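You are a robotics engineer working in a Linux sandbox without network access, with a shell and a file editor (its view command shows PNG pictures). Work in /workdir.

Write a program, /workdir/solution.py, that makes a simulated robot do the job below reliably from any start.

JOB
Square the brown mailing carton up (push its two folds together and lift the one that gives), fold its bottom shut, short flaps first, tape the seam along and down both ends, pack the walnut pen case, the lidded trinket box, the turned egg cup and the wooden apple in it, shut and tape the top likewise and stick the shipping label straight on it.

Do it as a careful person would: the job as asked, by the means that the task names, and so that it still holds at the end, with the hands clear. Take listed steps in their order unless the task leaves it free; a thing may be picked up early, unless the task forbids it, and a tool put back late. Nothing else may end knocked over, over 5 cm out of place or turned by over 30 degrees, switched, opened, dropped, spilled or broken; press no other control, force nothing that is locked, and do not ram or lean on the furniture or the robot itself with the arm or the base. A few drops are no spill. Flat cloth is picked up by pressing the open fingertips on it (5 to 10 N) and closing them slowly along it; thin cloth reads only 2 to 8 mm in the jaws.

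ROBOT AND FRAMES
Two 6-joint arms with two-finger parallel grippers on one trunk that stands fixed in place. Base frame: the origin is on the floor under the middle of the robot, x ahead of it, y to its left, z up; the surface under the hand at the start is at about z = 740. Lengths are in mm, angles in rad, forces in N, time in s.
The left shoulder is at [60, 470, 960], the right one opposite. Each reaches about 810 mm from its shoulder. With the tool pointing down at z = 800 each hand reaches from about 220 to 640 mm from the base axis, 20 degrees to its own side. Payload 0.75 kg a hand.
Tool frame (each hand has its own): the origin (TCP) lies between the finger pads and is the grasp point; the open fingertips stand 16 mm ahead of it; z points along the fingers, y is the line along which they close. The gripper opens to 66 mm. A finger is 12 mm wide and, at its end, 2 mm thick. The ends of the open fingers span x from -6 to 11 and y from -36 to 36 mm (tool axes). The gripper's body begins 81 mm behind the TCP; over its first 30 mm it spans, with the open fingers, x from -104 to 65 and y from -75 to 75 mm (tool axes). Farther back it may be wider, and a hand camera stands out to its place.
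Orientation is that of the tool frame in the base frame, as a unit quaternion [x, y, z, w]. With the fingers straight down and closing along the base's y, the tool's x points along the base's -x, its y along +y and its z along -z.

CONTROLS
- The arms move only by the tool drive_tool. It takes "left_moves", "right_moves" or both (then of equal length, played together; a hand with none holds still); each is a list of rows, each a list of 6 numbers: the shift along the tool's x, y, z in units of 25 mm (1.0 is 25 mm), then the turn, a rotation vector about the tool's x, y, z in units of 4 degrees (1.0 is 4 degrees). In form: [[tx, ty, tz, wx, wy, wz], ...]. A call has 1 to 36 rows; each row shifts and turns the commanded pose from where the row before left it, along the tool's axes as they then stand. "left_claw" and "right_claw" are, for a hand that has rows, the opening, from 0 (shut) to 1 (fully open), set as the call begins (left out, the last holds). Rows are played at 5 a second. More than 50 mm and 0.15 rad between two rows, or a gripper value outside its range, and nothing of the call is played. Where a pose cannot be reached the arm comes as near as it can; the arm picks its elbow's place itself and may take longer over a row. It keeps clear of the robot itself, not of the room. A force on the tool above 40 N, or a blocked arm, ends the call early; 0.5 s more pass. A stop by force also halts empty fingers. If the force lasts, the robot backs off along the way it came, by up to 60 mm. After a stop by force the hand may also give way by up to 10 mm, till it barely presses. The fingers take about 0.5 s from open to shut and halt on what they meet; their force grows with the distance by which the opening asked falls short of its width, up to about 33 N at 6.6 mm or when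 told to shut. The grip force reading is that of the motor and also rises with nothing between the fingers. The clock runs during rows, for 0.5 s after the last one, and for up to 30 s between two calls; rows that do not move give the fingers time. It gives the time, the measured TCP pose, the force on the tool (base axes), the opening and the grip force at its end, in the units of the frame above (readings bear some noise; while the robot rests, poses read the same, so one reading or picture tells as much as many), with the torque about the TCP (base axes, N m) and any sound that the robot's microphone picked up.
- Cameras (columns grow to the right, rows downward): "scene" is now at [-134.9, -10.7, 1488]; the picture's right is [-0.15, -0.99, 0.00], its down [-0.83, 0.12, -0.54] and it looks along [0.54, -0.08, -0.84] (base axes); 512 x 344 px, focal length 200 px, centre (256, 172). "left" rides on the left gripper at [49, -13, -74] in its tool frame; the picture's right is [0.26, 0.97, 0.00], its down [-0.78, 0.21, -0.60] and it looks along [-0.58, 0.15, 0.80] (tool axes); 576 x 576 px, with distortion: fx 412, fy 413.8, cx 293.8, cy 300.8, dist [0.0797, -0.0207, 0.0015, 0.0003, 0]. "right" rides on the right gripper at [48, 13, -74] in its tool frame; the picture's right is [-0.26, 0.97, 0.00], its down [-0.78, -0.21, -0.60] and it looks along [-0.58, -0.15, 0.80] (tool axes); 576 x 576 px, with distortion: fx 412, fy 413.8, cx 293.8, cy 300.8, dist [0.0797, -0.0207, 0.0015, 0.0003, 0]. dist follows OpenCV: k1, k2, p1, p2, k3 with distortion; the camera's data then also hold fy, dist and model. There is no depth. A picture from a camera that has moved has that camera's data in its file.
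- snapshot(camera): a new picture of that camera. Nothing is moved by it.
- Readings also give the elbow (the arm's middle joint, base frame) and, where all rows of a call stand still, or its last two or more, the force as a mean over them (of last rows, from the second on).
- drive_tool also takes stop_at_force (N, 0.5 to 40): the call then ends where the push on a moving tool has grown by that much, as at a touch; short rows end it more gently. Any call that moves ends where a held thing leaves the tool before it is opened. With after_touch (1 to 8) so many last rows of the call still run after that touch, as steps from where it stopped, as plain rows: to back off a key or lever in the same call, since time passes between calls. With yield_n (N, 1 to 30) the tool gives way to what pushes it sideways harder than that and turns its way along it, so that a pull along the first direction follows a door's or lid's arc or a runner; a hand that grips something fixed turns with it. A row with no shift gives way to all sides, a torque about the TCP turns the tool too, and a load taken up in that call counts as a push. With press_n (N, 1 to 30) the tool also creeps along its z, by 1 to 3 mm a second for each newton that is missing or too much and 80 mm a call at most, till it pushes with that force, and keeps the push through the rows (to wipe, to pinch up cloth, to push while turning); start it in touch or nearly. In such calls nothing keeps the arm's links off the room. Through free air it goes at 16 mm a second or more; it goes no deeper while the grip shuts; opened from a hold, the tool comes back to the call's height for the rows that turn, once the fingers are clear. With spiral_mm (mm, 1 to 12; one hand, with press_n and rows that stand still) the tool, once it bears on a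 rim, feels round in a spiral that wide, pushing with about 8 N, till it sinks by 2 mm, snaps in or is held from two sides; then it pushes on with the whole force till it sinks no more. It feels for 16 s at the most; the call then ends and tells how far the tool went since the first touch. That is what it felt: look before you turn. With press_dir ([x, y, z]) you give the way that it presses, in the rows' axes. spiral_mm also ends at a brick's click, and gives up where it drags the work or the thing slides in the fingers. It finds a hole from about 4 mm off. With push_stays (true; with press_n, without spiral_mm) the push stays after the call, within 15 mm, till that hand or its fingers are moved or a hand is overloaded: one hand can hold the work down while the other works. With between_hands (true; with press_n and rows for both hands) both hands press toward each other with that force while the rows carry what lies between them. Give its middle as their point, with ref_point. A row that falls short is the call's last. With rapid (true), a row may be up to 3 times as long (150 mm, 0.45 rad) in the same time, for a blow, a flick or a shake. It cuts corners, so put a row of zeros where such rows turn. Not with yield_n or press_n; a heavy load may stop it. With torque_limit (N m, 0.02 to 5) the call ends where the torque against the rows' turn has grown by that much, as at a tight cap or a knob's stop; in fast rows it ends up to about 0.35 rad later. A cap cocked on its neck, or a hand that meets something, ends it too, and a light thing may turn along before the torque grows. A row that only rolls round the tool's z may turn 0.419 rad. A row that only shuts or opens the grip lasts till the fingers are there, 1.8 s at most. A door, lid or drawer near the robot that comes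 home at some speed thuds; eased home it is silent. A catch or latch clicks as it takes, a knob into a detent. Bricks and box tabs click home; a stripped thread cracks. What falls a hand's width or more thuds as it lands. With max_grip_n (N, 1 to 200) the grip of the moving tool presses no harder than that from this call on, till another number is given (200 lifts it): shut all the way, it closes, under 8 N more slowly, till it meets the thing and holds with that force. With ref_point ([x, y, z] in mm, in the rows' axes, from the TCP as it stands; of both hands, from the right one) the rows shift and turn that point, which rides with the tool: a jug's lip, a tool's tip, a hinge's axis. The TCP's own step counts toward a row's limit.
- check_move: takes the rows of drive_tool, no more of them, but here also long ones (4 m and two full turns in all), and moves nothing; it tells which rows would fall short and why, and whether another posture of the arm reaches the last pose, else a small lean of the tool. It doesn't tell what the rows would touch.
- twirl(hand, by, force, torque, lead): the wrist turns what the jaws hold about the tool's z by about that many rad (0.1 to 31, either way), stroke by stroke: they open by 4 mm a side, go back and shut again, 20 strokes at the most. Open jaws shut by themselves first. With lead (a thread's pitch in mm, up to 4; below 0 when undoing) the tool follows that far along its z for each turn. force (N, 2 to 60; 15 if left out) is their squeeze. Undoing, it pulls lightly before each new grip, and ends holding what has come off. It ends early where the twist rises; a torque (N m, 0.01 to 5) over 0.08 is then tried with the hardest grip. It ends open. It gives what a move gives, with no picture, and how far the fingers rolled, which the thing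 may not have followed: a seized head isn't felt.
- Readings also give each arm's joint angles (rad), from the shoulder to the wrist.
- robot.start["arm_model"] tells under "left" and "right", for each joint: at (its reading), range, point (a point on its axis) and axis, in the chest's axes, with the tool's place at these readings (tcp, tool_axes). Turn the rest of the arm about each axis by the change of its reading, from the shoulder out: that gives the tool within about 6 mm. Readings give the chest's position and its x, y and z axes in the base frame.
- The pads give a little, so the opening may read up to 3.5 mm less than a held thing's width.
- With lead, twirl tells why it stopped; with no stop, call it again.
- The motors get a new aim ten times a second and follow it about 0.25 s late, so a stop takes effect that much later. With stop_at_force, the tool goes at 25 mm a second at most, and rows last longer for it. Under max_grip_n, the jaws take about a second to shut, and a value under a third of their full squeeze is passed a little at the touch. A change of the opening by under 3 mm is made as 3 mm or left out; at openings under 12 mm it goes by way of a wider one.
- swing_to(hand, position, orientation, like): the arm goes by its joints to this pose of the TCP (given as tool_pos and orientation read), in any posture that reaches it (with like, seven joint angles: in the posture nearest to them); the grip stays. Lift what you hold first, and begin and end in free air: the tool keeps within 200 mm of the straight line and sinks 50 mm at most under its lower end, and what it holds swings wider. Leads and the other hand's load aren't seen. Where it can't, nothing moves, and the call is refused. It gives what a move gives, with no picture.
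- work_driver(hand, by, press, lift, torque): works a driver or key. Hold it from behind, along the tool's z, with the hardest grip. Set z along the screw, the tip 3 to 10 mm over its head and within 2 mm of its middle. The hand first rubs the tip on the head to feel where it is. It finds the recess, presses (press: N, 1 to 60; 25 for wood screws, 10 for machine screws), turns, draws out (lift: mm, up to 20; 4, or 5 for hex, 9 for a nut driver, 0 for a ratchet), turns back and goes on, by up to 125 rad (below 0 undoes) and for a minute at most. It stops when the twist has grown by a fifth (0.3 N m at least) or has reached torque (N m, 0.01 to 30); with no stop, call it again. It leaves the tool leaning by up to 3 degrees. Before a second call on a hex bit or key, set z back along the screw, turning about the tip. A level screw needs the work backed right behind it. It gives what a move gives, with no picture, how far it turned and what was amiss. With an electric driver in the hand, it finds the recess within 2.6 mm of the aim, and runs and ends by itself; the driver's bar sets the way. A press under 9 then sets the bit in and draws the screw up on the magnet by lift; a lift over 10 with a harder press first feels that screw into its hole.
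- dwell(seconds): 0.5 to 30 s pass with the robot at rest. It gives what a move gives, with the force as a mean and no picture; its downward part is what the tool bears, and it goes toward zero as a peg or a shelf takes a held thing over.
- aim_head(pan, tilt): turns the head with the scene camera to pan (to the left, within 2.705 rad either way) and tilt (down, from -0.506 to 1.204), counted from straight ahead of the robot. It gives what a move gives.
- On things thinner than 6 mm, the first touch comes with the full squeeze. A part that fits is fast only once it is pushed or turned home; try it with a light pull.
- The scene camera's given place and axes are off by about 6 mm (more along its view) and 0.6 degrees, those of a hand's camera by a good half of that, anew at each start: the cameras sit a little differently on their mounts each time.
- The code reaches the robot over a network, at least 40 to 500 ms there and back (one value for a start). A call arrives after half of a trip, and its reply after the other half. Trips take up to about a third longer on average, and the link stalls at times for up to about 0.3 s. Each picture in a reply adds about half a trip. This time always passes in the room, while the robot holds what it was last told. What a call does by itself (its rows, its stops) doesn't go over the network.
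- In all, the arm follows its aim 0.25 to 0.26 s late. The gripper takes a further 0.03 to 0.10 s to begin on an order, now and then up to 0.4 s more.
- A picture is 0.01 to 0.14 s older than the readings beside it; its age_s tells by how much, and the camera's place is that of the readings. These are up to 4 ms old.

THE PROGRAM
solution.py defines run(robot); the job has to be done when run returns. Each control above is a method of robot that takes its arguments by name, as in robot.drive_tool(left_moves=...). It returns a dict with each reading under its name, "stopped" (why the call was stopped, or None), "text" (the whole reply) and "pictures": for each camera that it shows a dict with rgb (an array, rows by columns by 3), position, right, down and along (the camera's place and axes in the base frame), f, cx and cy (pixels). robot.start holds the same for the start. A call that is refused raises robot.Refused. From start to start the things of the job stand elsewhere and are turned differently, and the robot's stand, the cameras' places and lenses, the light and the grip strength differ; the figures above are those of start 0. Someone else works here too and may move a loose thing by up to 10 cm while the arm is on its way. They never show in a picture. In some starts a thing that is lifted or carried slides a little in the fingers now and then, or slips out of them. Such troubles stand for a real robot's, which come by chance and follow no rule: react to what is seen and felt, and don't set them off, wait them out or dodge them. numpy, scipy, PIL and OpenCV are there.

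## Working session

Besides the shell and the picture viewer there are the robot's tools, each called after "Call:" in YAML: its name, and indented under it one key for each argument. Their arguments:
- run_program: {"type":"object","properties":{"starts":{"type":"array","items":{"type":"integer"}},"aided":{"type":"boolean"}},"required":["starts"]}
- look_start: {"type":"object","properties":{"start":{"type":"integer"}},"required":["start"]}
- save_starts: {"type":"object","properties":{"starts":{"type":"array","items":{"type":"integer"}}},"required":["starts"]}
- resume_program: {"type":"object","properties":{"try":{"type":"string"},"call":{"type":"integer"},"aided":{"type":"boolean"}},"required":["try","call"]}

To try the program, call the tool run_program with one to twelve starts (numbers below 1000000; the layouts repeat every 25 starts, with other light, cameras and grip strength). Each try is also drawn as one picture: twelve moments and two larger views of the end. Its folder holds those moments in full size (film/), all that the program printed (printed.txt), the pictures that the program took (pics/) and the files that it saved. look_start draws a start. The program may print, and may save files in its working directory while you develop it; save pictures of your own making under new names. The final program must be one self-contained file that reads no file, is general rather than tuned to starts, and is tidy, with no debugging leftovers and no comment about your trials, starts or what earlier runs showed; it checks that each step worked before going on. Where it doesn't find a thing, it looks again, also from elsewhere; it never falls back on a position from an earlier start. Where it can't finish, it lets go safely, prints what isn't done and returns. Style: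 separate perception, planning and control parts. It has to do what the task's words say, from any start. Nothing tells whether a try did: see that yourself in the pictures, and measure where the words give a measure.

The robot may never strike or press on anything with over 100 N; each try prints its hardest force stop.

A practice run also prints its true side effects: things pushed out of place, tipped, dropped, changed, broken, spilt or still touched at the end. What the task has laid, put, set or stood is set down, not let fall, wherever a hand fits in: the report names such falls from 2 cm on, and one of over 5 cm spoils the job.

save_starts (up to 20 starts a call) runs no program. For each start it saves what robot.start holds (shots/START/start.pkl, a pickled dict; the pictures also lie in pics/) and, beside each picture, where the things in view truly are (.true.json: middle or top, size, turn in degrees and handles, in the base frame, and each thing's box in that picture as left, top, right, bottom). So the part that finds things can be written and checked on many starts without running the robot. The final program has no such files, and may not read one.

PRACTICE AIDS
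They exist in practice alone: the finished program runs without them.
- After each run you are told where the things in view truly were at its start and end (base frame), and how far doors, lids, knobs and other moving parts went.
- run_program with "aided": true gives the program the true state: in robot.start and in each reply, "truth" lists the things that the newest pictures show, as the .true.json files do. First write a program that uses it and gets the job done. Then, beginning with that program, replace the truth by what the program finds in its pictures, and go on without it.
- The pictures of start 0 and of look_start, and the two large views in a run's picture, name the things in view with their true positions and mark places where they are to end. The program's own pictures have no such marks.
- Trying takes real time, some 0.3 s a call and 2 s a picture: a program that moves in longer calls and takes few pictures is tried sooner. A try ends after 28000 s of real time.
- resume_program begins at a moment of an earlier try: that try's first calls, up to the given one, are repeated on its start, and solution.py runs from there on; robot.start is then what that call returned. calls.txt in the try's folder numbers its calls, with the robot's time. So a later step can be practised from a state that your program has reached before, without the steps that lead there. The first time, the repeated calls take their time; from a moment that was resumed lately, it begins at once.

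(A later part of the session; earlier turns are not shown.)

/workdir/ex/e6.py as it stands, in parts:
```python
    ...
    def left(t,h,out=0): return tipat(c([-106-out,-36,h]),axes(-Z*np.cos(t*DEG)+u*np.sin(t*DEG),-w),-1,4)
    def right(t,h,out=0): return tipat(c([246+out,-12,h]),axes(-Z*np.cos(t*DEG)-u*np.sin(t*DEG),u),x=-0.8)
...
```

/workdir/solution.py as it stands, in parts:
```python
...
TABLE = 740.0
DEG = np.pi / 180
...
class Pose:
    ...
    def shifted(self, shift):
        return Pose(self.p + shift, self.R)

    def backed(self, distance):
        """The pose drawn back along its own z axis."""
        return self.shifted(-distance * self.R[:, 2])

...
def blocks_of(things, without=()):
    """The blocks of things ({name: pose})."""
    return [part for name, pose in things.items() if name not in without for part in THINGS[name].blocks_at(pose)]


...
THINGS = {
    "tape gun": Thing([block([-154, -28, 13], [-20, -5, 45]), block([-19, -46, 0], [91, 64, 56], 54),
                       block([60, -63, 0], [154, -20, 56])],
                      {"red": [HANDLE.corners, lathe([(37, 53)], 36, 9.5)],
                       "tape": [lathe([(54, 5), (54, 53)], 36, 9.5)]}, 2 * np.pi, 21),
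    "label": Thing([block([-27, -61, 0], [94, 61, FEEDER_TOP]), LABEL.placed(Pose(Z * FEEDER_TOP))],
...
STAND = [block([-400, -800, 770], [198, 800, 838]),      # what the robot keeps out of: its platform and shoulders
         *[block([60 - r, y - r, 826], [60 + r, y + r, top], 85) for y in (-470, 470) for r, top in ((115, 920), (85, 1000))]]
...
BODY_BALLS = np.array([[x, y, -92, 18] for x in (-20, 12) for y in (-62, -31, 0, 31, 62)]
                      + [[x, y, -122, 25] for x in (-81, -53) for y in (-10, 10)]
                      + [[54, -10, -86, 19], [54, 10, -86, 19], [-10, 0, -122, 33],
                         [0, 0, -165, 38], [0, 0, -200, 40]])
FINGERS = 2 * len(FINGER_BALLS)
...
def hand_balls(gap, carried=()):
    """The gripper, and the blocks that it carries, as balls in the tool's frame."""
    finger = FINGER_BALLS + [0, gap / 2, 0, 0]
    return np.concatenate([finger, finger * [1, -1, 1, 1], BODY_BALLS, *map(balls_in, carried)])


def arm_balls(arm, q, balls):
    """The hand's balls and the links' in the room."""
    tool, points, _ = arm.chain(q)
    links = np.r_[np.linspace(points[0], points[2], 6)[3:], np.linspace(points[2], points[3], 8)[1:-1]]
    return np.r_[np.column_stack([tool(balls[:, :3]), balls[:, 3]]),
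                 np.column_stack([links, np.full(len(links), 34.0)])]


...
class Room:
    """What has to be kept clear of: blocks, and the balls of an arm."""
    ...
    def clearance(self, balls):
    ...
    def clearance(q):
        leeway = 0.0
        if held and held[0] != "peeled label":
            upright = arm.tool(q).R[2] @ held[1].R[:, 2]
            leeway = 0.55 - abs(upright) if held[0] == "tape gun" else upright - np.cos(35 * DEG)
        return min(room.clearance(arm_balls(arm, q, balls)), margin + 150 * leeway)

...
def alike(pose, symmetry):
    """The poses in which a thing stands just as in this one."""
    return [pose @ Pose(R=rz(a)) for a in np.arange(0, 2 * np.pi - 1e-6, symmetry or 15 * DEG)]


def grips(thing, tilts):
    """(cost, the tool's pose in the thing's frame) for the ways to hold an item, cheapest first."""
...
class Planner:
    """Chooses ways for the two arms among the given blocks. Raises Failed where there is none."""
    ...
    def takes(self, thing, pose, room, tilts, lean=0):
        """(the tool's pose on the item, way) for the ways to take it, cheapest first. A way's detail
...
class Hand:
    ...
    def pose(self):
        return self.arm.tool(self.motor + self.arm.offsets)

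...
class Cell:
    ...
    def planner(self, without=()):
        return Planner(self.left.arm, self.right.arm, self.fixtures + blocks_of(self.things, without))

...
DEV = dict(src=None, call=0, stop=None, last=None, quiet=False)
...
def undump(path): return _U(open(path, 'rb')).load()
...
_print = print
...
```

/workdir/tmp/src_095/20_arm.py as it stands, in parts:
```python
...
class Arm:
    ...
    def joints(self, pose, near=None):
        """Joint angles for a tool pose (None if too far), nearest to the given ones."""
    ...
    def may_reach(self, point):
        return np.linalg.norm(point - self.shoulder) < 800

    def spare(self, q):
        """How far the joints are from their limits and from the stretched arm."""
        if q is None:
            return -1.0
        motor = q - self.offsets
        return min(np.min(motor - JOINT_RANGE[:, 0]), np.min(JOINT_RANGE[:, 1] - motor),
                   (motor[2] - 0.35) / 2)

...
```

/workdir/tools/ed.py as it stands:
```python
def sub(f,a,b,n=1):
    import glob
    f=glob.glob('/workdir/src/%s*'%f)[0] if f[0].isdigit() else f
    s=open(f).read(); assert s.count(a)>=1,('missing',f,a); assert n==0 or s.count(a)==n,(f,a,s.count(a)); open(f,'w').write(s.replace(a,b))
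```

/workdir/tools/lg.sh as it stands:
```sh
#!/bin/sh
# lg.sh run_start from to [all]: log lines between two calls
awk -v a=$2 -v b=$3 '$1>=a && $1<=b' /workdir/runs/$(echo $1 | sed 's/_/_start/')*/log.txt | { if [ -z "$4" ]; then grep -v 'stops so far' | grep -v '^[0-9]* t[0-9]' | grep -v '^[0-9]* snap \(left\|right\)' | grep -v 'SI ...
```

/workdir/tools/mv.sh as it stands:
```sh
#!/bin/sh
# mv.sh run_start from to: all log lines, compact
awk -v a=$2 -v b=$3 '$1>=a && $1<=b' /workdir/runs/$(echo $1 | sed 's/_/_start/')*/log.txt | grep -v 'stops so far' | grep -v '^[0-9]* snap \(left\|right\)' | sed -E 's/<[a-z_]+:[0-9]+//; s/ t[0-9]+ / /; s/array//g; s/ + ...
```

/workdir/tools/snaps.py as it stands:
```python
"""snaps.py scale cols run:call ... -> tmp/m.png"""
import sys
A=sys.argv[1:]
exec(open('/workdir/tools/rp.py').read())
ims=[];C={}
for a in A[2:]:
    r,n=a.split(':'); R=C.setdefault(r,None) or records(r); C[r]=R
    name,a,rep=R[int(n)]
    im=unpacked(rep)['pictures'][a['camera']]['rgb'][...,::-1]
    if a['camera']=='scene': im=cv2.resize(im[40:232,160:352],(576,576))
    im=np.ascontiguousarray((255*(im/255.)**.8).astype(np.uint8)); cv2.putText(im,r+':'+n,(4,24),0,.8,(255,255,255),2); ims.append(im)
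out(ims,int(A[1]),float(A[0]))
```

```bash
cd /workdir && tools/mv.sh 098_194 195 218; python3 tools/snaps.py 0.9 3 98_194:184 98_194:205 98_194:209 98_194:206 98_194:210 98_194:222; grep -n "table" runs/098_start194/log.txt | head -5
```

```text
195 arrive:2116| r [434 -435 766] lag [2 0 2] F [1 0 2] gap 50
196 settle:2110| r [435 -433 767] lag [1 -1 1] F [2 0 -3] gap 50
197 settle:2110| r [437 -434 769] lag [-0 -0 -0] F [3 0 -2] gap 50
198 claw:2122| r [437 -434 769] lag [-0 -0 -0] F [2 0 0] gap 23
199 take_gun:2455| r [436 -453 878] lag [2 0 2] F [3 -1 -6] gap 21
200 lay_gun:2462| r [416 -588 877] lag [3 1 3] F [-2 3 -3] gap 21
201 settle:2110| r [419 -586 879] lag [0 -0 1] F [0 -1 -7] gap 21
202 settle:2110| r [421 -587 881] lag [-1 0 -0] F [0 0 -6] gap 21
203 settle:2110| r [420 -585 879] lag [-0 -1 1] F [3 -3 -6] gap 21
204 settle:2110| r [419 -585 880] lag [1 -1 0] F [2 -2 -7] gap 21
205 snap scene bbf=0 btf=0 bw=178 rbf=0 rw=2
206 HELD (([2, 0 , 6]), ([0, -5, 0])) 9s
207 lay_gun:2462| r [404 -591 889] lag [1 0 2] F [3 -3 -5] gap 21
208 settle:2110| r [405 -590 890] lag [0 -0 0] F [2 -3 -6] gap 21
209 snap scene bbf=0 btf=0 bw=178 rbf=0 rw=2
210 HELD (([-1, 0 , 0]), ([0 , 0, 0])) 9s
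211 lay_gun:2466| r [429 -592 808] lag [-1 5 -6] F [3 -4 3] gap 21
212 lay_gun:2468| r [429 -593 794] lag [-4 10 -19] F [-6 -3 23] gap 21
213 lay_gun:2470| r [429 -594 794] lag [-4 10 -19] F [-6 -2 22] gap 21
214 claw:2122| r [426 -587 784] lag [-1 3 -9] F [0 -2 1] gap 50
215 TEXT heard: thud, thud
215 lay_gun:2472| r [435 -610 879] lag [1 -0 -2] F [2 0 -2] gap 49
216 park:2219| r [619 -682 1121] lag [-0 -0 1] F [1 -1 -1] gap 49
218 park:2219| r [311 -471 1184] lag [1 0 -1] F [-1 1 -2] gap 49
```

View /workdir/tmp/m.png

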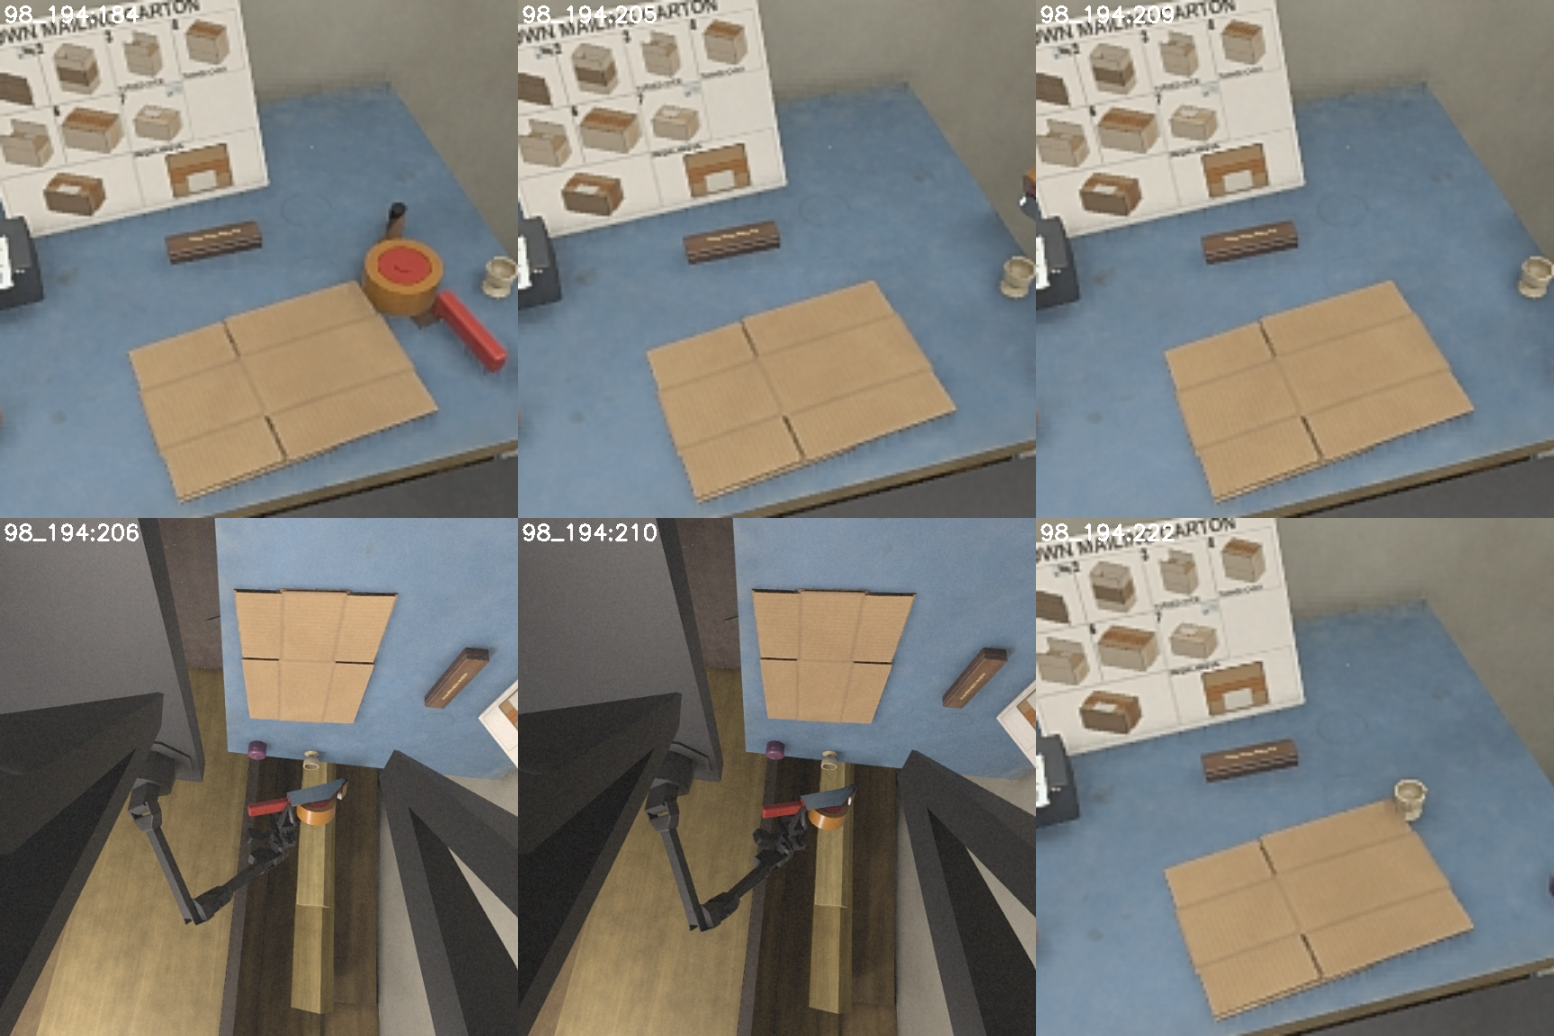

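```bash
cd /workdir && sed -n 120,187p src/25_things.py; grep -n "def dots" -A6 src/*.py | cut -d- -f3-
```

```text
FLAT_MIDDLE = np.array([SHORT / 2, 0, 5])
LID, FLOOR, END = HEIGHT / 2 + CARD / 2, 1.5 * CARD - HEIGHT / 2, LONG / 2 + CARD    # of the shut carton


def lathe(profile, x=0.0, y=0.0):
    """Points on a round solid, from (radius, height) pairs."""
    angles = np.arange(36) * np.pi / 18
    return np.array([[x + r * np.cos(a), y + r * np.sin(a), z] for r, z in profile for a in angles])


class Thing:
    """A loose thing, in a frame that lies on the table under its middle: the blocks that it
    fills, and what it looks like as {colour: convex solids}. symmetry is the least turn that
    leaves it the same (0 if round). It is gripped along its y, where it is width wide, at
    height hold and depth behind the fingertips."""

    def __init__(self, blocks, looks, symmetry=0.0, width=0.0, hold=0.0, depth=0.0):
        self.blocks, self.looks, self.symmetry = blocks, looks, symmetry
        self.width, self.hold, self.depth = width, hold, depth
        self.skin = np.concatenate([part.skin for part in blocks])

    def blocks_at(self, pose):
        return [part.placed(pose) for part in self.blocks]


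def round_item(width, height, colour, profiles, hold, depth):
    return Thing([block([-width / 2, -width / 2, 0], [width / 2, width / 2, height], width / 2)],
                 {colour: [lathe(profile) for profile in profiles]}, 0.0, width, hold, depth)


def blocks_of(things, without=()):
    """The blocks of things ({name: pose})."""
    return [part for name, pose in things.items() if name not in without for part in THINGS[name].blocks_at(pose)]


PEN_CASE = block([-72, -20, 0], [72, 20, 26])
LABEL, FEEDER_TOP = block([-50, -30, -0.2], [50, 30, 0]), 75.0
HANDLE = block([-153, -27, 15], [-24, -6, 43])
ROLLER, ROLLER_RADIUS = np.array([141.5, -50.7, 29.0]), 12.0
ROLL, ROLL_RADIUS = np.array([36, 9.5, 29.0]), 54.0
GUN_CENTRE, GUN_WEIGHT = np.array([25, 0, 29.0]), 5.0
THINGS = {
    "tape gun": Thing([block([-154, -28, 13], [-20, -5, 45]), block([-19, -46, 0], [91, 64, 56], 54),
                       block([60, -63, 0], [154, -20, 56])],
                      {"red": [HANDLE.corners, lathe([(37, 53)], 36, 9.5)],
                       "tape": [lathe([(54, 5), (54, 53)], 36, 9.5)]}, 2 * np.pi, 21),
    "label": Thing([block([-27, -61, 0], [94, 61, FEEDER_TOP]), LABEL.placed(Pose(Z * FEEDER_TOP))],
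                   {"white": [LABEL.corners + Z * FEEDER_TOP]}, 2 * np.pi),
    "peeled label": Thing([block([-50, -32, -24], [54, 32, 10])], {"white": [LABEL.corners]}, 2 * np.pi),
    "trinket box": round_item(52, 43, "purple", [[(25, 0), (26, 27), (23, 34), (4, 43)]], 22, 9),
    "apple": round_item(54, 41, "orange", [[(13, 0), (23, 7), (27, 19), (24, 31), (15, 38)]], 19, 8),
    "pen case": Thing([PEN_CASE], {"walnut": [PEN_CASE.corners]}, np.pi, 40, 19, 8),
    "egg cup": round_item(44, 42, "pale", [[(19, 0), (19, 4), (8, 14)], [(8, 12), (18, 24), (22, 42)]], 39, 13)}
ITEMS = ("pen case", "trinket box", "egg cup", "apple")
LAID_OUT = ("tape gun", "label", "trinket box", "apple", "pen case", "egg cup")
GUN = THINGS["tape gun"]
GUN_ON_EDGE = [Pose([0, 29 * sign, height], ry(pitch * DEG) @ rx(sign * SQUARE))    # how else it can come to rest
               for sign, pitch, height in ((1, -7, 45), (-1, -21, 50))]

TABLE_TOP = block([-400, -1500, 600], [1500, 1500, TABLE])
STAND = [block([-400, -800, 770], [198, 800, 838]),      # what the robot keeps out of: its platform and shoulders
         *[block([60 - r, y - r, 826], [60 + r, y + r, top], 85) for y in (-470, 470) for r, top in ((115, 920), (85, 1000))]]
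UNSEEN = block([0, -900, TABLE], [900, 900, 850])        # what things may fill till they are found


def backdrop(front):
    """The room behind x = front, where the board with the instructions leans."""
    return block([0, -900, 0], [400, 900, 330]).placed(Pose([front, 0, TABLE], ry(20 * DEG)))
src/42_routes.py:39:def dots(places):
    """Places as balls without a radius."""
    return np.pad(places, ((0, 0), (0, 1)))


def ball_gap(some, others):
    return np.min(cdist(some[:, :3], others[:, :3]) - some[:, 3:] - others[:, 3])
```

```bash
cd /workdir && cat src/66_taping.py src/70_job.py
```

```text
# ======================================================================================
# The job: tape and label
# ======================================================================================


class TapeRun:
    """One strip of tape, laid by the right hand with the gun while the left presses on the flaps.
    A stage of it is the roller's x and z in the carton's frame, and the rise of the gun's handle.
    The gun is heard to rip for every few centimetres that stick, and to snap where the tape parts."""

    OUT, TOP = END + ROLLER_RADIUS, LID + ROLLER_RADIUS

    def __init__(self, cell):
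        self.cell, self.body, self.hand = cell, cell.body, cell.right
        cell.begin(cell.planner().taping(cell.carton))
        self.carton = cell.track()
        cell.has_slid(self.hand, 3)
        grip = self.hand.held[1].inverse()
        if (np.linalg.norm(grip(FINGERTIP * Z) - GUN_GRIP(FINGERTIP * Z)) > 10 or grip.apart(GUN_GRIP)[1] > 20 * DEG
                or self.hand.gap > GUN.width + 5.5):
            raise Failed("the tape gun has slid in the fingers")
        self.way = cell.planner().taping(self.carton, grip)
        self.far_rise, self.near_rise, self.grip = self.way.detail
        self.ahead, self.across = -self.carton.pose.R[:, 0], self.carton.pose.R[:, 1]
        self.hand.point = self.hand.held[1](ROLLER)
        self.offset = np.zeros(3)    # what the roller's place reads more than it is felt to be
        self.snug = self.hand.gap

    @property
    def twist(self):
        """How far the gun has turned about the tool's z, its handle prying the fingers open."""
        hand, tool = self.hand, self.hand.pose
        torque = np.cross(tool.R @ hand.held[1](GUN_CENTRE), -hand.load * Z) - np.cross(tool.R @ hand.point, hand.push)
        return np.sign(torque @ tool.R[:, 2]) * 5 * DEG * np.clip(hand.gap - self.snug, 0, 4)

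    @property
    def give(self):
        """How far the roller has yielded by that."""
        return self.hand.pose.R @ np.cross(self.twist * Z, self.hand.point) @ self.carton.pose.R

    @property
    def roller(self):
        return self.carton.pose.inverse()(self.hand.pose(self.hand.point)) + self.give - self.offset

    def feel(self, at, axis=0, most=16):
        """Notes that the face on which the roller is pressed puts it at that place on the axis."""
        offset = self.offset[axis] + self.roller[axis] - at
        if abs(offset) > most + 6 and self.cell.has_slid(self.hand, 22):
            raise Failed("the tape gun has slid in the fingers")
        self.offset[axis] = np.clip(offset, -most, most)

    def roll(self, stages, press=None):
        """Goes through stages, pressing the roller on with press. Returns what was heard."""
        mark = len(self.body.sounds)
        way = np.zeros(3) if press is None else unit(press) @ self.carton.pose.R
        for x, z, rise in stages:
            self.snug = min(self.snug, self.hand.gap)
            x, _, z = np.array([x, 0, z]) + self.offset - self.give * (1 - np.abs(way))
            pose = roller_pose(self.carton, x, z, rise - max(self.twist / DEG, 0)) @ self.grip
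            self.hand.lean_in(12, 12, press)
            self.body.move({self.hand: pose}, 60, rows=2)
        return self.body.sounds[mark:]

    def ease(self, stage):
        """Goes to a stage with no push but what it takes to stay over the seam."""
        push = self.hand.push @ self.across * self.across
        pose = roller_pose(self.carton, stage[0] + self.offset[0], *stage[1:]) @ self.grip
        self.body.move({self.hand: pose}, 50, rows=2, pushes={self.hand: push})

    def up_far_wall(self):
        out, rise, left = self.OUT, self.far_rise, self.cell.left
        self.body.press({left: left.push * [1, 1, 0] - 16 * Z}, 2)
        for force in (6, 8, 10):
            self.roll([(out + 10, 8, rise - 15), (out + 6, 6, rise), (out + 4, 4, rise)])
            self.roll([(out, 4, rise)], 0.6 * force * self.ahead)
            self.feel(out)
            self.roll([(out, 4, rise)], force * self.ahead)
            self.feel(out)
            if "rip" in self.roll([(out, z, rise) for z in (8, 19, 30)], force * self.ahead):
                return
            self.ease((out + 12, 25, rise))
        raise Failed("the tape doesn't catch")

    def over_far_edge(self):
        """Lifts the roller over the ends of the long flaps, on which it would hook."""
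        out, top, rise = self.OUT, self.TOP, min(self.far_rise - 5, 142)
        self.roll([(out, 38, rise), (out, 45, rise)], 5.5 * self.ahead)
        self.roll([(out, 46, 128)], 1.5 * self.ahead)
        self.feel(out)
        for x in (92, 82):
            self.ease((out + 3, top + 14, 112))
            self.roll([(out - 8, top + 14, 104), (x, top + 13, 96), (x, top + 9, 92)])
            self.roll([(x, top, 90)], -4 * Z)
            self.roll([(x - 4, top, 90)], -8 * Z)
            if self.roller[0] < 100 and self.roller[2] > top - 12:
                return
        raise Failed("the roller doesn't get over the edge")

    def along_seam(self):
        body, left, force = self.body, self.cell.left, 9.5
        body.move({left: left.aim.shifted(30 * Z)}, 40, pushes={left: 0 * Z})
        aside = self.cell.planner().holding_aside(self.carton)
        self.cell.begin(aside)
        body.move({left: aside[1]}, 40)
        body.press({left: -18 * Z}, 4)
        for x, rise in ((85, 78), (82, 68), (68, 68)):
            self.feel(self.TOP, 2, 11)
            self.roll([(x, self.TOP, rise)], -force * Z)
        for x, rise in zip(range(38, -91, -32), (68, 68, 68, 64, 58)):
            self.offset[0] /= 2    # it was felt with the gun turned far from this
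            self.feel(self.TOP, 2, 11)
            force += 1.5 * ("rip" not in self.roll([(x, self.TOP, rise)], -force * Z))
            if force > 13 or self.roller[0] > x + 20:
                raise Failed("the roller doesn't run along the seam")

    def at_near_wall(self, z, off=0):
        return -self.OUT - off, z, near_wall_rise(self.near_rise, z)

    def over_near_edge(self):
        """Rolls on till the roller is felt to drop, and brings it to the wall below the edge."""
        level = max(self.roller[2], self.TOP - 3)
        for x in range(-100, -150, -7):
            self.roll([(x, self.TOP - 1, 44)], -5.5 * Z)
            if x < -105 and self.roller[2] < level - 7:
                break
        self.offset = X * min(x + self.offset[0] + self.OUT - 6, 0)
        self.ease(self.at_near_wall(45, 4))
        self.roll([self.at_near_wall(43, 3)])
        self.roll([self.at_near_wall(41)], -2.5 * self.ahead)

    def down_near_wall(self):
        """Rolls down, never back, as the pull of the tape keeps the gun from twisting."""
        z, force, heard = 41, 4.8, ""
        while z > 3:
            self.feel(-self.OUT)
            z = max(min(z - 6.5, self.roller[2] - 3), 3)
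            heard += self.roll([self.at_near_wall(z)], -force * self.ahead)
            force = min(force + 1.4 * ("rip" not in heard and z < 30), 8)

    def cut(self):
        """Tilts the blade into the tape, and draws the gun away."""
        for (z, force), angle in itertools.product(((4, 3.5), (16, 5), (28, 6)), (41, 49, 56, 62, 68)):
            if self.roll([(-self.OUT, z, angle)], -force * self.ahead).endswith("snap"):
                break
        self.body.move({self.hand: self.way[-1]}, 30, pushes={self.hand: 0 * Z})
        if not self.body.sounds.endswith("snap"):
            raise Failed("the blade doesn't cut the tape")

    def lay(self):
        """Lays the strip. False if it has parted on the way."""
        body, left = self.body, self.cell.left
        self.up_far_wall()
        body.sounds = ""
        self.over_far_edge()
        self.along_seam()
        self.over_near_edge()
        whole = "snap" not in body.sounds
        self.down_near_wall()
        self.cut()
        self.hand.point = np.zeros(3)
        body.move({self.hand: self.way[-1].shifted(60 * Z)}, 50)
        body.press({left: 0 * Z}, 2)
        body.move({left: left.retreat(90)})
        return whole


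def check_tape(cell):
    """Looks at the seam from both ends. Glare may hide the tape on top from one of them. The roller
    can be pressed harder on the far end, so a near end that is still bare is to become the far one."""
    cell.park()
    carton, seam, ends = cell.track(), [], []
    for end, hand in ((-1, cell.left), (1, cell.right)):
        outward, across = end * carton.pose.R[:, 0], carton.pose.R[:, 1]
        directions = [outward + up * Z + side * across for up in (1.0, 1.5) for side in (0, -0.4, 0.4)]
        view = cell.look_at([hand], carton.pose([end * (END - 15), 0, LID]), 280, directions) or cell.eyes.view()
        cell.park(hand)
        seam.append(taped_share(view, carton, [[x, 0, LID] for x in range(-95, 100, 10)]))
        ends.append(taped_share(view, carton, [[end * END, 0, z] for z in range(16, 44, 5)]))
    if ends[0] < 0.7 <= ends[1]:
        cell.carton = carton.reversed()
    if min(max(seam), *ends) < 0.7:
        raise Failed("the tape isn't on all of the seam")


def take_label(cell):
    """Peels the label off its feeder, and holds it over the carton."""
    body = cell.body
    cell.park()
    cell.track()
    cell.seek(["label"])
    hand, (way,) = cell.approach("label", lambda: [cell.planner(["label"]).peeling(cell.things["label"], cell.carton)])
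    body.settle(hand)
    body.arrive(hand, way[1], 40)
    body.claw(0, hand)
    if hand.gap > 3:
        raise Failed("the fingers have caught the feeder")
    body.move({hand: way[2]}, 20)
    body.move({hand: way[3]}, 40)
    hand.held, pose = ("peeled label", way.detail.inverse()), cell.things["label"]
    cell.begin(cell.planner().stickings(hand.arm, way.detail, cell.carton)[0][1])
    left_behind = find_on_table(cell.eyes.view(), THINGS["label"].looks, 2 * np.pi, pose)
    if left_behind and left_behind.apart(pose)[0] < 12:
        hand.held = None
        raise Failed("the fingers missed the label")


def stick_label(cell):
    """Lays the label along the seam, and lets go of it once the other hand presses on its far end."""
    body, hand = cell.body, cell.left if cell.left.held else cell.right
    if not hand.held:
        return
    plans = cell.planner().stickings(hand.arm, hand.held[1].inverse(), cell.track())
    if not plans:
        raise Failed("there is no room or reach to lay the label")
    _, lay, press = plans[0]
    cell.begin(lay)
    body.settle(hand)
    body.move({hand: lay[1:-1]}, 20)
    cell.label, hand.held = lay.detail, None
    body.settle(hand)
    presser = cell.begin(press)
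    dab(body, presser, press[1])
    body.claw(lay.gap, hand)
    body.move({hand: hand.aim.shifted(lay.detail.R @ [-25, 0, 2])}, 15)
    body.move({hand: hand.retreat(70)})
    body.move({presser: press[0]}, 30, pushes={presser: 0 * Z})


def dab(body, hand, pose):
    """Presses the fingertips down at pose."""
    body.move({hand: pose.shifted(24 * Z)}, 60)
    body.move({hand: pose.shifted(2 * Z)}, 30)
    body.bear_down(hand, 6)


def smooth_label(cell):
    """Looks where the label lies, presses all of it down, and checks that it is straight."""
    body = cell.body
    for look in (True, False):
        cell.park()
        view = cell.look_at(cell.free_hands(), cell.label.p, 260, [Z, Z - 0.4 * X, Z - X]) or cell.eyes.view()
        seen = find_on_table(view, {"white": [LABEL.corners + (cell.label.p[2] - TABLE) * Z]}, np.pi,
                             on_table(*cell.label.p[:2], cell.label.yaw))
        if not seen:
            raise Failed("the label isn't on the carton")
        cell.label = Pose([*seen.p[:2], cell.label.p[2]], seen.R)
        if look:
            way = cell.planner().smoothing(cell.label)
            hand = cell.alone(way)
            for pose in way[1:]:
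                dab(body, hand, pose)
                body.move({hand: pose.shifted(24 * Z)}, 30, pushes={hand: 0 * Z})
            body.move({hand: hand.retreat(80)})
    cell.park()
    if abs(wrap(cell.label.yaw - cell.carton.pose.yaw, np.pi)) > 8 * DEG:
        raise Failed("the label is askew")


# ======================================================================================
# The job: its steps
# ======================================================================================


class Job:
    def __init__(self, robot):
        self.cell, self.whole_strips = Cell(robot), {"bottom": 0, "top": 0}

    def steps(self):
        cell = self.cell
        return [("look round", self.look_round),
                ("make room", self.make_room),
                ("square the carton up", self.square_up),
                ("stand it bottom up", lambda: stand_up(cell)),
                ("fold the bottom shut", lambda: fold_flaps(cell)),
                ("tape the bottom", lambda: self.tape("bottom")),
                ("tip the carton over", lambda: tip_over(cell)),
                ("stand it upright", lambda: stand_up(cell)),
                ("spread the flaps", lambda: spread_flaps(cell)),
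                *[(f"pack the {name}", lambda name=name: pack(cell, name)) for name in ITEMS],
                ("raise the flaps", lambda: raise_flaps(cell)),
                ("fold the top shut", lambda: fold_flaps(cell)),
                ("tape the top", lambda: self.tape("top")),
                ("take the label", lambda: take_label(cell)),
                ("stick it on", lambda: stick_label(cell)),
                ("press it down", lambda: smooth_label(cell))]

    def look_round(self):
        cell = self.cell
        cell.calibrate()
        cell.seek(LAID_OUT)
        cell.rear = max(600.0, *(part.corners[:, 0].max() for part in blocks_of(cell.things))) + 35
        cell.fixtures = STAND + [backdrop(cell.rear)]
        cell.gun_home = cell.gun_place = cell.things["tape gun"]

    def make_room(self):
        """Puts aside what stands in the way, slides the carton to where both hands reach it, and
        gathers the items at the right hand, so that the carton won't stand between them and it."""
        cell, unfetched, stuck = self.cell, list(ITEMS), ["label"]
        for _ in range(10):
            track_lean(cell)
            cell.seek(LAID_OUT)
            places, room, loose = plan_workplace(cell.left.arm, cell.right.arm, cell.fixtures, cell.table, cell.things,
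                                                 cell.carton.place, stuck, cell.stiff)
            loose += [name for name in ITEMS if name not in loose + stuck
                      and (intrudes(gun_room(cell), name, cell.things[name]) or cell.carton.covers(cell.things[name].p))]
            left_over = clear(cell, room, loose)
            stuck += left_over
            for place in () if left_over else places:
                slide(cell, place)
            if not places and not loose:
                far = [name for name in unfetched if not cell.planner(ITEMS).packs_from(name, cell.things[name])
                       or (cell.things[name].p[1] > BESIDE and any(spot.p[1] < BESIDE - 10 for _, spot in good_spots(cell, name, room)[:1]))]
                if not far:
                    return
                unfetched.remove(far[0])
                fetch(cell, far[0], lambda: good_spots(cell, far[0], room), ALL_GRIPS)
        raise Failed("the table doesn't come clear")

    def square_up(self):
        """Opens the flat carton out and folds it so far over that it springs back to square."""
        cell = self.cell
        lean, fold_to = track_lean(cell), 144
        for _ in range(3):
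            if lean < 85:
                if lean < 8 and cell.stiff or lean < 50 and not possible(cell.planner().squaring, cell.carton.place, lean):
                    self.make_room()
                open_out(cell)
                overfold(cell, fold_to)
                lean = track_lean(cell)
                fold_to = min(fold_to + (91 - lean) * (lean > 60), 158)
        if abs(lean - 90) > 10:
            raise Failed("the carton doesn't come square")

    def tape(self, side):
        cell = self.cell
        if not cell.right.push.any():
            cell.seek(["tape gun"])
        hold_shut(cell)
        take_gun(cell)
        self.whole_strips[side] += TapeRun(cell).lay()
        cell.park(cell.left)
        lay_gun(cell, cell.gun_home if side == "top" else cell.gun_place)
        check_tape(cell)
        if not self.whole_strips[side]:
            raise Failed("the tape has torn")

    def recover(self):
        """Lets go of everything and takes the hands out of the way. False if they don't come free."""
        cell = self.cell
        for hand in (cell.right, cell.left):
            for act in (lambda: release(cell, hand), lambda: cell.park(hand), lambda: cell.body.swing(hand, hand.q)):
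                for _ in range(2):
                    if self.attempt("let go", act):
                        break
        if "tape gun" in cell.things and len(cell.parked()) == 2:
            if not self.attempt("lay the tape gun flat", lambda: topple_gun(cell)):
                self.attempt("let go", lambda: release(cell, cell.right))
        return all(hand.held is None or hand.held[0] == "peeled label" for hand in (cell.left, cell.right))

    def give_up(self):
        """Lets go of the label too."""
        for hand in (self.cell.left, self.cell.right):
            if hand.held and hand.held[0] == "peeled label":
                hand.held = None
                self.recover()

    def attempt(self, what, act):
        try:
            act()
            return True
        except Exception as trouble:    # whatever it is, the hands have to be brought to safety
            print(f"Trouble with the step '{what}': {trouble}.")
            return False

    def do(self, what, step):
        """Tries a step up to eight times. False if it can't be done."""
        for _ in range(8):
            if self.attempt(what, step):
                return True
            if not self.recover():
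                break
        return False


def run(robot):
    job = Job(robot)
    steps = job.steps()
    for index, (what, step) in enumerate(steps):
        if not job.do(what, step):
            job.give_up()
            print("Not done: " + ", ".join(what for what, _ in steps[index:]) + ".")
            return
    print("The carton is packed, taped and labelled.")
```

```bash
cd /workdir && grep -n "class Block" -A42 src/*.py | cut -d- -f3- ; sed -n 1,38p src/42_routes.py;  W=170 tools/lg.sh 098_195 85 160 | grep -v "snap" | head -50
```

```text
src/25_things.py:9:class Block:
    """A box-shaped solid: its middle's pose, its size and the radius of its upright edges."""

    def __init__(self, pose, size, rounding=0.0):
        self.pose, self.size, self.rounding = pose, np.array(size, float), rounding

    @property
    def corners(self):
        return box_corners(self.pose, self.size)

    @property
    def skin(self):
        """Points all round its sides."""
        half = self.size / 2
        angles = np.linspace(0, 2 * np.pi, 13)[:-1]
        core = np.array([[x, y] for x in np.linspace(-1, 1, 7) for y in np.linspace(-1, 1, 7)
                         if max(abs(x), abs(y)) == 1]) * (half[:2] - self.rounding)
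        ring = self.rounding * np.column_stack([np.cos(angles), np.sin(angles)])
        rim = np.unique(np.round((core[:, None] + ring).reshape(-1, 2)), axis=0)
        return self.pose([[x, y, z] for x, y in rim for z in (-half[2], 0, half[2])])

    def placed(self, pose):
        return Block(pose @ self.pose, self.size, self.rounding)


def block(low, high, rounding=0.0):
    low, high = np.array(low, float), np.array(high, float)
    return Block(Pose((low + high) / 2), high - low, rounding)


class Carton:
    """The carton. Its frame lies in the tube's middle, x along the long walls and z toward the
    end that is worked on. Walls 0 to 3 face -y, +x, +y and -x. lean is the short walls' angle
    to x; flaps holds the inward angles of the four flaps at the +z end, then at the other."""

    def __init__(self, pose, lean=SQUARE, flaps=None):
        self.pose, self.lean = pose, lean
        self.flaps = np.zeros((2, 4)) if flaps is None else np.array(flaps, float)

    def placed(self, pose):
        return Carton(pose, self.lean, self.flaps)

    def wall(self, k):
# ======================================================================================
# Planning: keeping clear
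# ======================================================================================

# Balls (x, y, z, radius) that cover a finger, counted from its inner face, and the gripper's body.
FINGER_BALLS = np.array([[3.8, 2, 11, 5], [4, 4, 2, 9], [4, 7, -12, 13], [-7, 12, -28, 13],
                         [11, 12, -28, 13], [-15, 16, -45, 15], [15, 16, -45, 15],
                         [-8, 16, -68, 16], [8, 16, -68, 16]])
BODY_BALLS = np.array([[x, y, -92, 18] for x in (-20, 12) for y in (-62, -31, 0, 31, 62)]
                      + [[x, y, -122, 25] for x in (-81, -53) for y in (-10, 10)]
                      + [[54, -10, -86, 19], [54, 10, -86, 19], [-10, 0, -122, 33],
                         [0, 0, -165, 38], [0, 0, -200, 40]])
FINGERS = 2 * len(FINGER_BALLS)


def balls_in(part):
    """Balls that cover a block."""
    radius = max(part.size.min() * 0.62, 14.0)
    counts = np.ceil(part.size / (1.62 * radius)).astype(int)
    grid = itertools.product(*[((np.arange(n) + 0.5) / n - 0.5) * s for n, s in zip(counts, part.size)])
    centres = part.pose(list(grid))
    return np.column_stack([centres, np.full(len(centres), radius)])


def hand_balls(gap, carried=()):
    """The gripper, and the blocks that it carries, as balls in the tool's frame."""
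    finger = FINGER_BALLS + [0, gap / 2, 0, 0]
    return np.concatenate([finger, finger * [1, -1, 1, 1], BODY_BALLS, *map(balls_in, carried)])


def arm_balls(arm, q, balls):
    """The hand's balls and the links' in the room."""
    tool, points, _ = arm.chain(q)
    links = np.r_[np.linspace(points[0], points[2], 6)[3:], np.linspace(points[2], points[3], 8)[1:-1]]
    return np.r_[np.column_stack([tool(balls[:, :3]), balls[:, 3]]),
                 np.column_stack([links, np.full(len(links), 34.0)])]


93 MOVING [('right', 19, ([579.5, -40.7]), 30), ('right', 14, ([ 620., -470.]), 30)] 0.0s
95 SIGHT trinket box right True [579.5 -39.7] 0 err [ 1.3 -0.6] 0.0 age 0 0.0s
95 MOVING [('right', 18, ([579.5, -39.7]), 30), ('right', 14, ([ 620., -470.]), 30)] 0.0s
100 SIGHT trinket box right True [648.4 -7. ] 0 err [1.6 0.1] 0.0 age 0 0.1s
100 PRINT Trouble with the step 'make room': the trinket box has been moved.
100 at attempt:3300 > make_room:3237 > clear:2561 > <genexpr>:2561 > put_aside:2545 > <genexpr>:2545 > move_item:2414 > close_in:2344
100 PRINT failed at call 100
110 TRACK track_lean:2645<make_room:3231 [ 404.8 -216.4 745.9] yaw -89.8 lean 2.0 [0. 0. 0. 0.] err [ 0.9 -0.9 -0.3] spread 0.0 yaw -0.6 0.3s
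111 WORKPLACE ([], ['egg cup']) 1.2s
111 MOVING [('right', 16, ([512.6, 45.5]), 30), ('right', 14, ([ 600., -470.]), 30)] 0.0s
114 SIGHT egg cup right True [512.6 45.8] 0 err [ 1.5 -0.2] 0.0 age 0 0.0s
114 MOVING [('right', 15, ([512.6, 45.8]), 30), ('right', 14, ([ 600., -470.]), 30)] 0.1s
119 SIGHT egg cup right True [512.2 46.4] 0 err [1.1 0.4] 0.0 age 0 0.0s
140 TRACK track_lean:2645<make_room:3231 [ 405.1 -216.3 745.9] yaw -89.8 lean 2.0 [0. 0. 0. 0.] err [ 1.2 -0.8 -0.3] spread 0.0 yaw -0.6 0.3s
141 WORKPLACE ([(([ 402., -140.]), -90)], []) 0.7s
144 TRACK track_lean:2645<slide:2627 [ 405. -216.3 745.9] yaw -89.8 lean 2.0 [0. 0. 0. 0.] err [ 1. -0.9 -0.3] spread 0.0 yaw -0.6 0.3s
144 WAY slide the carton room 60 cost 0 right
156 TRACK track_lean:2645<make_room:3231 [ 406.1 -211.1 745.9] yaw -89.8 lean 2.0 [0. 0. 0. 0.] err [ 1.3 -0.7 -0.3] spread 0.0 yaw -0.6 0.3s
157 WORKPLACE ([], []) 0.6s
157 MOVING None 0.0s
160 TRACK fetch:2580<make_room:3247 [ 406.1 -211.1 745.9] yaw -89.8 lean 2.0 [0. 0. 0. 0.] err [ 1.3 -0.7 -0.3] spread 0.0 yaw -0.6 0.3s
```

```bash
cd /workdir && python3 - <<'E'
import sys; sys.path.insert(0,'tools')
from ed import sub
sub('25','''"""Points all round its sides."""''','''"""Points all round its sides, and round its axis."""''')
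sub('25','''np.round((core[:, None] + ring).reshape(-1, 2))''','''np.round(np.r_[(core[:, None] + ring).reshape(-1, 2), 0.4 * ring])''')
E
ls runs/098_start195/*.pkl | head -5; cat > tmp/c2.py <<'E'
exec(open('solution.py').read()); DEV['quiet']=True; TAP=None; log=lambda *a:None
job=undump(sorted(glob.glob('runs/098_start195/ck_02*'))[0])[1]; cell=job.cell
_print({n:(p.p[:2].round(),round(p.yaw/DEG)) for n,p in cell.things.items()}, cell.rear)
name='trinket box'; th=THINGS[name]; pose=cell.things[name]
for label,blocks in (('all',cell.planner([name]).blocks),('nofeeder',cell.planner([name,'label']).blocks),('noback',STAND+blocks_of(cell.things,[name])),('none',STAND)):
    pl=Planner(cell.left.arm,cell.right.arm,blocks)
    _print(label,[(t.arm.name,round(t.cost/.12),round(t.room)) for g,t in pl.takes(th,pose,Room(blocks),(0,10,20,30,40,50,58,65))])
E
python3 tmp/c2.py; python3 tools/snaps.py 0.8 2 98_195:100 98_195:111;  W=170 tools/lg.sh 098_195 157 200 | grep -v "snap" | head -24
```

```text
runs/098_start195/ck_00_0000.pkl
runs/098_start195/ck_01_0042.pkl
runs/098_start195/ck_02_0165.pkl
runs/098_start195/ck_03_0220.pkl
runs/098_start195/ck_04_0241.pkl
{'tape gun': (array([ 435., -521.]), 10), 'label': (array([594.,  85.]), 0), 'trinket box': (array([648.,  -8.]), 0), 'pen case': (array([ 577., -411.]), 36), 'apple': (array([ 326., -487.]), -150), 'egg cup': (array([ 593., -466.]), 75)} 730.1209756530126
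all []
nofeeder []
noback []
none []
157 WORKPLACE ([], []) 0.6s
157 MOVING None 0.0s
160 TRACK fetch:2580<make_room:3247 [ 406.1 -211.1 745.9] yaw -89.8 lean 2.0 [0. 0. 0. 0.] err [ 1.3 -0.7 -0.3] spread 0.0 yaw -0.6 0.3s
161 MOVING None 0.0s
161 MOVING None 0.0s
161 MOVING None 0.0s
161 MOVING None 0.0s
161 MOVING None 0.0s
164 TRACK track_lean:2645<make_room:3231 [ 406. -211.1 745.9] yaw -89.9 lean 2.0 [0. 0. 0. 0.] err [ 1.2 -0.6 -0.3] spread 0.0 yaw -0.7 0.3s
165 WORKPLACE ([], []) 0.6s
165 STEP 2 square the carton up t250
168 TRACK track_lean:2645<square_up:3253 [ 406. -210.9 745.9] yaw -89.9 lean 2.0 [0. 0. 0. 0.] err [ 1.2 -0.5 -0.3] spread 0.0 yaw -0.6 0.3s
168 WAY stop the left fold room 17 cost 0 left
168 WAY lift the right fold room 16 cost 0 right
168 WAY stop the left fold room 17 cost 0 left
168 WAY lift the right fold room 16 cost 0 right
175 TRACK open_out:2658<square_up:3258 [ 405.4 -209.6 745.9] yaw -89.3 lean 2.0 [0. 0. 0. 0.] err [-0.2 0.8 -0.4] spread 0.6 yaw -0.1 0.3s
175 WAY stop the left fold room 17 cost 0 left
175 WAY lift the right fold room 18 cost 0 right
```

View /workdir/tmp/m.png

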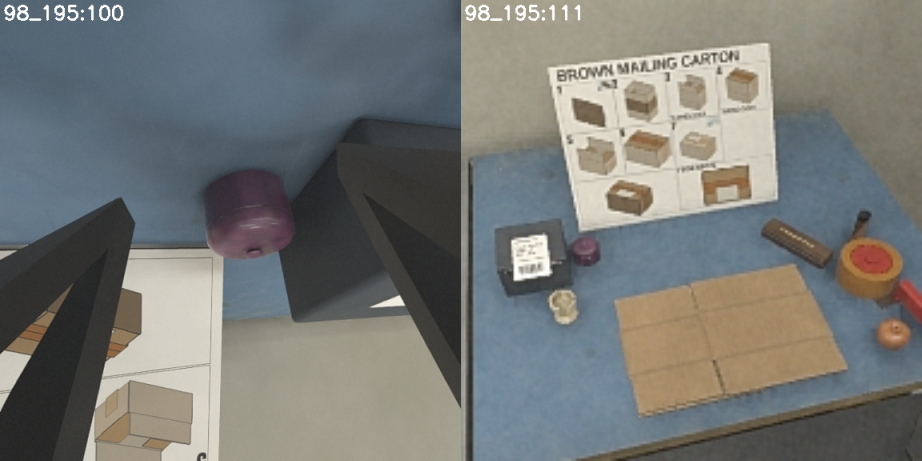

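```bash
cd /workdir && grep -n "def may_reach" -A4 src/20_arm.py; grep -n "def spare" -A8 src/20_arm.py; cat > tmp/c2.py <<'E'
exec(open('solution.py').read()); DEV['quiet']=True; TAP=None; log=lambda *a:None
job=undump(sorted(glob.glob('runs/098_start195/ck_02*'))[0])[1]; cell=job.cell
name='trinket box'; th=THINGS[name]; pose=cell.things[name]; arm=cell.right.arm
_print(arm.may_reach(pose.p))
room=Room(cell.planner([name]).blocks)
for cost,grip in grips(th,(45,50,53,56,59)):
    o=[]
    for each in alike(pose,0):
        ps=[(each@grip).backed(105),each@grip,(each@grip).shifted(45*Z)]
        qs=[arm.joints(p) for p in ps]
        if all(q is not None for q in qs):
            b=arm_balls(arm,qs[1],hand_balls(66)); body=b[FINGERS:FINGERS+len(BODY_BALLS)]
            o.append('%d: spare %d tab %d room %d'%(each.yaw/DEG,200*min(arm.spare(q) for q in qs),np.min(body[:,2]-body[:,3])-TABLE,room.clearance(b)))
    _print(round(cost/.12),o)
E
python3 tmp/c2.py; tools/mv.sh 098_197 1095 1130;  W=170 tools/lg.sh 098_197 1085 1135 | grep -v "snap" | head -20
```

```text
78:    def may_reach(self, point):
79-        return np.linalg.norm(point - self.shoulder) < 800
80-
81-    def spare(self, q):
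82-        """How far the joints are from their limits and from the stretched arm."""
81:    def spare(self, q):
82-        """How far the joints are from their limits and from the stretched arm."""
83-        if q is None:
84-            return -1.0
85-        motor = q - self.offsets
86-        return min(np.min(motor - JOINT_RANGE[:, 0]), np.min(JOINT_RANGE[:, 1] - motor),
87-                   (motor[2] - 0.35) / 2)
88-
89-    def torques(self, q, force, point):
True
45 []
46 ['29: spare -32 tab 28 room -10', '44: spare -30 tab 28 room 0']
50 ['-150: spare -19 tab 24 room -11', '-135: spare -17 tab 24 room 0']
51 ['29: spare -13 tab 14 room -9', '44: spare -12 tab 14 room 0', '59: spare -48 tab 14 room 6']
53 ['-150: spare -12 tab 18 room -10', '-135: spare -11 tab 18 room 0', '-120: spare -39 tab 18 room 6']
54 ['14: spare -36 tab 6 room -21', '29: spare -9 tab 6 room -8', '44: spare -8 tab 6 room 0', '59: spare -31 tab 6 room 6']
56 ['-165: spare -33 tab 13 room -21', '-150: spare -8 tab 13 room -9', '-135: spare -7 tab 13 room 0', '-120: spare -29 tab 13 room 6']
57 ['14: spare -29 tab -1 room -20', '29: spare -6 tab -1 room -7', '44: spare -5 tab -1 room 0', '59: spare -25 tab -1 room 6']
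59 ['-165: spare -28 tab 7 room -21', '-150: spare -5 tab 7 room -7', '-135: spare -5 tab 7 room 0', '-120: spare -24 tab 7 room 6']
60 ['14: spare -26 tab -9 room -20', '29: spare -5 tab -9 room -7', '44: spare -4 tab -9 room 0', '59: spare -22 tab -9 room 6']
1095 TRACK take_label:3120 [378 -71 792] yaw -46 lean 90 [90 90 90 90] err [1 -0 0] spread 0 yaw 0 0s
1096 snap scene 
1096 SIGHT label None True [456 109] 30 err [-2 -2] -1 age 0 0s
1097 begin:2200| l [378 157 913] lag [0 0 -1] F [1 -1 2] gap 66
1098 SIGHT label left True [460 111] 30 err [1 -0] -0 age 0 0s
1099 begin:2200| l [356 125 841] lag [-0 -1 1] F [1 0 2] gap 30
1100 settle:2110| l [355 124 841] lag [0 -0 1] F [0 0 1] gap 30
1101 arrive:2116| l [417 103 820] lag [0 0 -1] F [-1 2 2] gap 30
1102 settle:2110| l [418 102 819] lag [-0 0 -0] F [-2 2 2] gap 30
1103 claw:2122| l [420 101 824] lag [-2 1 -5] F [-5 5 10] gap 0
1104 take_label:3128| l [412 101 837] lag [-1 -1 1] F [1 -2 -3] gap 0
1105 take_label:3129| l [373 120 935] lag [0 -1 0] F [1 -3 -3] gap 0
1107 begin:2200| l [346 -67 927] lag [3 -1 1] F [0 -1 1] gap 0
1108 settle:2110| l [349 -69 928] lag [0 0 0] F [-3 2 2] gap 0
1109 snap scene btf=90 bw=90 ftf=90 ltf=90 lw=90 rtf=90 rw=90
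1109 STEP 17 stick it on t1848
1110 snap scene btf=90 bw=90 ftf=90 ltf=90 lw=90 rtf=90 rw=90
1111 TRACK stick_label:3143 [377 -71 792] yaw -46 lean 90 [90 90 90 90] err [1 -1 0] spread 0 yaw 0 0s
1112 begin:2200| l [350 -69 927] lag [-0 0 1] F [-2 3 1] gap 0
1113 settle:2110| l [349 -69 926] lag [0 -0 1] F [3 -3 -1] gap 0
1114 settle:2110| l [348 -68 927] lag [0 -1 0] F [3 -4 -2] gap 0
1115 settle:2110| l [351 -69 929] lag [-1 -0 -1] F [0 -1 -2] gap 0
1116 settle:2110| l [350 -68 928] lag [-0 -1 -0] F [1 -1 1] gap 0
1117 stick_label:3149| l [348 -60 899] lag [-11 4 -34] F [1 2 25] gap 0
1118 STOP stopped in row 1 (left hand): the force on the tool passed its limit at 42 N (the readings are from after the stop); the commanded pose is now the measured one
1118 settle:2110| l [348 -60 899] lag [0 0 0] F [0 0 2] gap 0
1118 PRINT Trouble with the step 'stick it on': a move was stopped (stopped in row 1 (left hand): the force on the tool passed its limit at 42 N (the readings are from after the stop); the c
1118 at attempt:3300 > <lambda>:3215 > stick_label:3151 > settle:2110 > follow:2025
1118 PRINT failed at call 1118
1120 release:2499| l [349 -61 900] lag [-0 0 -0] F [0 1 -2] gap 0
1121 claw:2122| l [349 -61 901] lag [-1 1 -1] F [0 0 -2] gap 0
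1122 release:2510| l [352 -2 949] lag [-1 0 -11] F [3 -4 -3] gap 0
1123 park:2219| l [329 330 1196] lag [2 -4 -8] F [0 -1 -2] gap 0
1124 claw:2122| l [329 331 1196] lag [2 -6 -8] F [1 -1 -1] gap 66
1126 snap scene 
1126 SIGHT tape gun None True [413 -439] 19 err [-0 2] 0 age 0 0s
1126 STEP 18 press it down t1873
1127 begin:2200| r [323 -96 1019] lag [1 -2 0] F [-2 -4 -2] gap 65
1128 LABEL the label isn't on the carton [0 -33 52] 0
1128 PRINT Trouble with the step 'press it down': the label isn't on the carton.
1128 at attempt:3300 > <lambda>:3216 > smooth_label:3176
1128 PRINT failed at call 1128
1129 release:2499| r [323 -96 1020] lag [0 -2 0] F [-1 -3 -2] gap 65
1130 claw:2122| r [323 -96 1020] lag [0 -2 0] F [-1 -3 0] gap 65
1085 TRACK check_tape:3102<tape:3274 [378.1 -71. 792.2] yaw -46.0 lean 90.0 [90. 90. 90. 90.] err [ 1.8 -0.8 0.2] spread 0.0 yaw 0.1 0.3s
1092 STEP 16 take the label t1814
1095 TRACK take_label:3120<attempt:3300 [378.2 -71.1 792.2] yaw -46.0 lean 90.0 [90. 90. 90. 90.] err [ 1.9 -0.9 0.2] spread 0.0 yaw 0.1 0.3s
1098 SIGHT label left True [460.4 111.5] 30 err [ 1.3 -0.1] -0.8 age 0 0.0s
1109 STEP 17 stick it on t1848
1111 TRACK stick_label:3143<attempt:3300 [377.9 -71.5 792.2] yaw -46.0 lean 90.0 [90. 90. 90. 90.] err [ 1.7 -1. 0.2] spread 0.3 yaw 0.1 0.2s
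1118 STOP stopped in row 1 (left hand): the force on the tool passed its limit at 42 N (the readings are from after the stop); the commanded pose is now the measured one
1118 PRINT Trouble with the step 'stick it on': a move was stopped (stopped in row 1 (left hand): the force on the tool passed its limit at 42 N (the readings are from af
1118 at attempt:3300 > <lambda>:3215 > stick_label:3151 > settle:2110 > follow:2025
1118 PRINT failed at call 1118
1126 STEP 18 press it down t1873
1128 LABEL the label isn't on the carton [ 0. -33. 52.2] 0.0
1128 PRINT Trouble with the step 'press it down': the label isn't on the carton.
1128 at attempt:3300 > <lambda>:3216 > smooth_label:3176
1128 PRINT failed at call 1128
```

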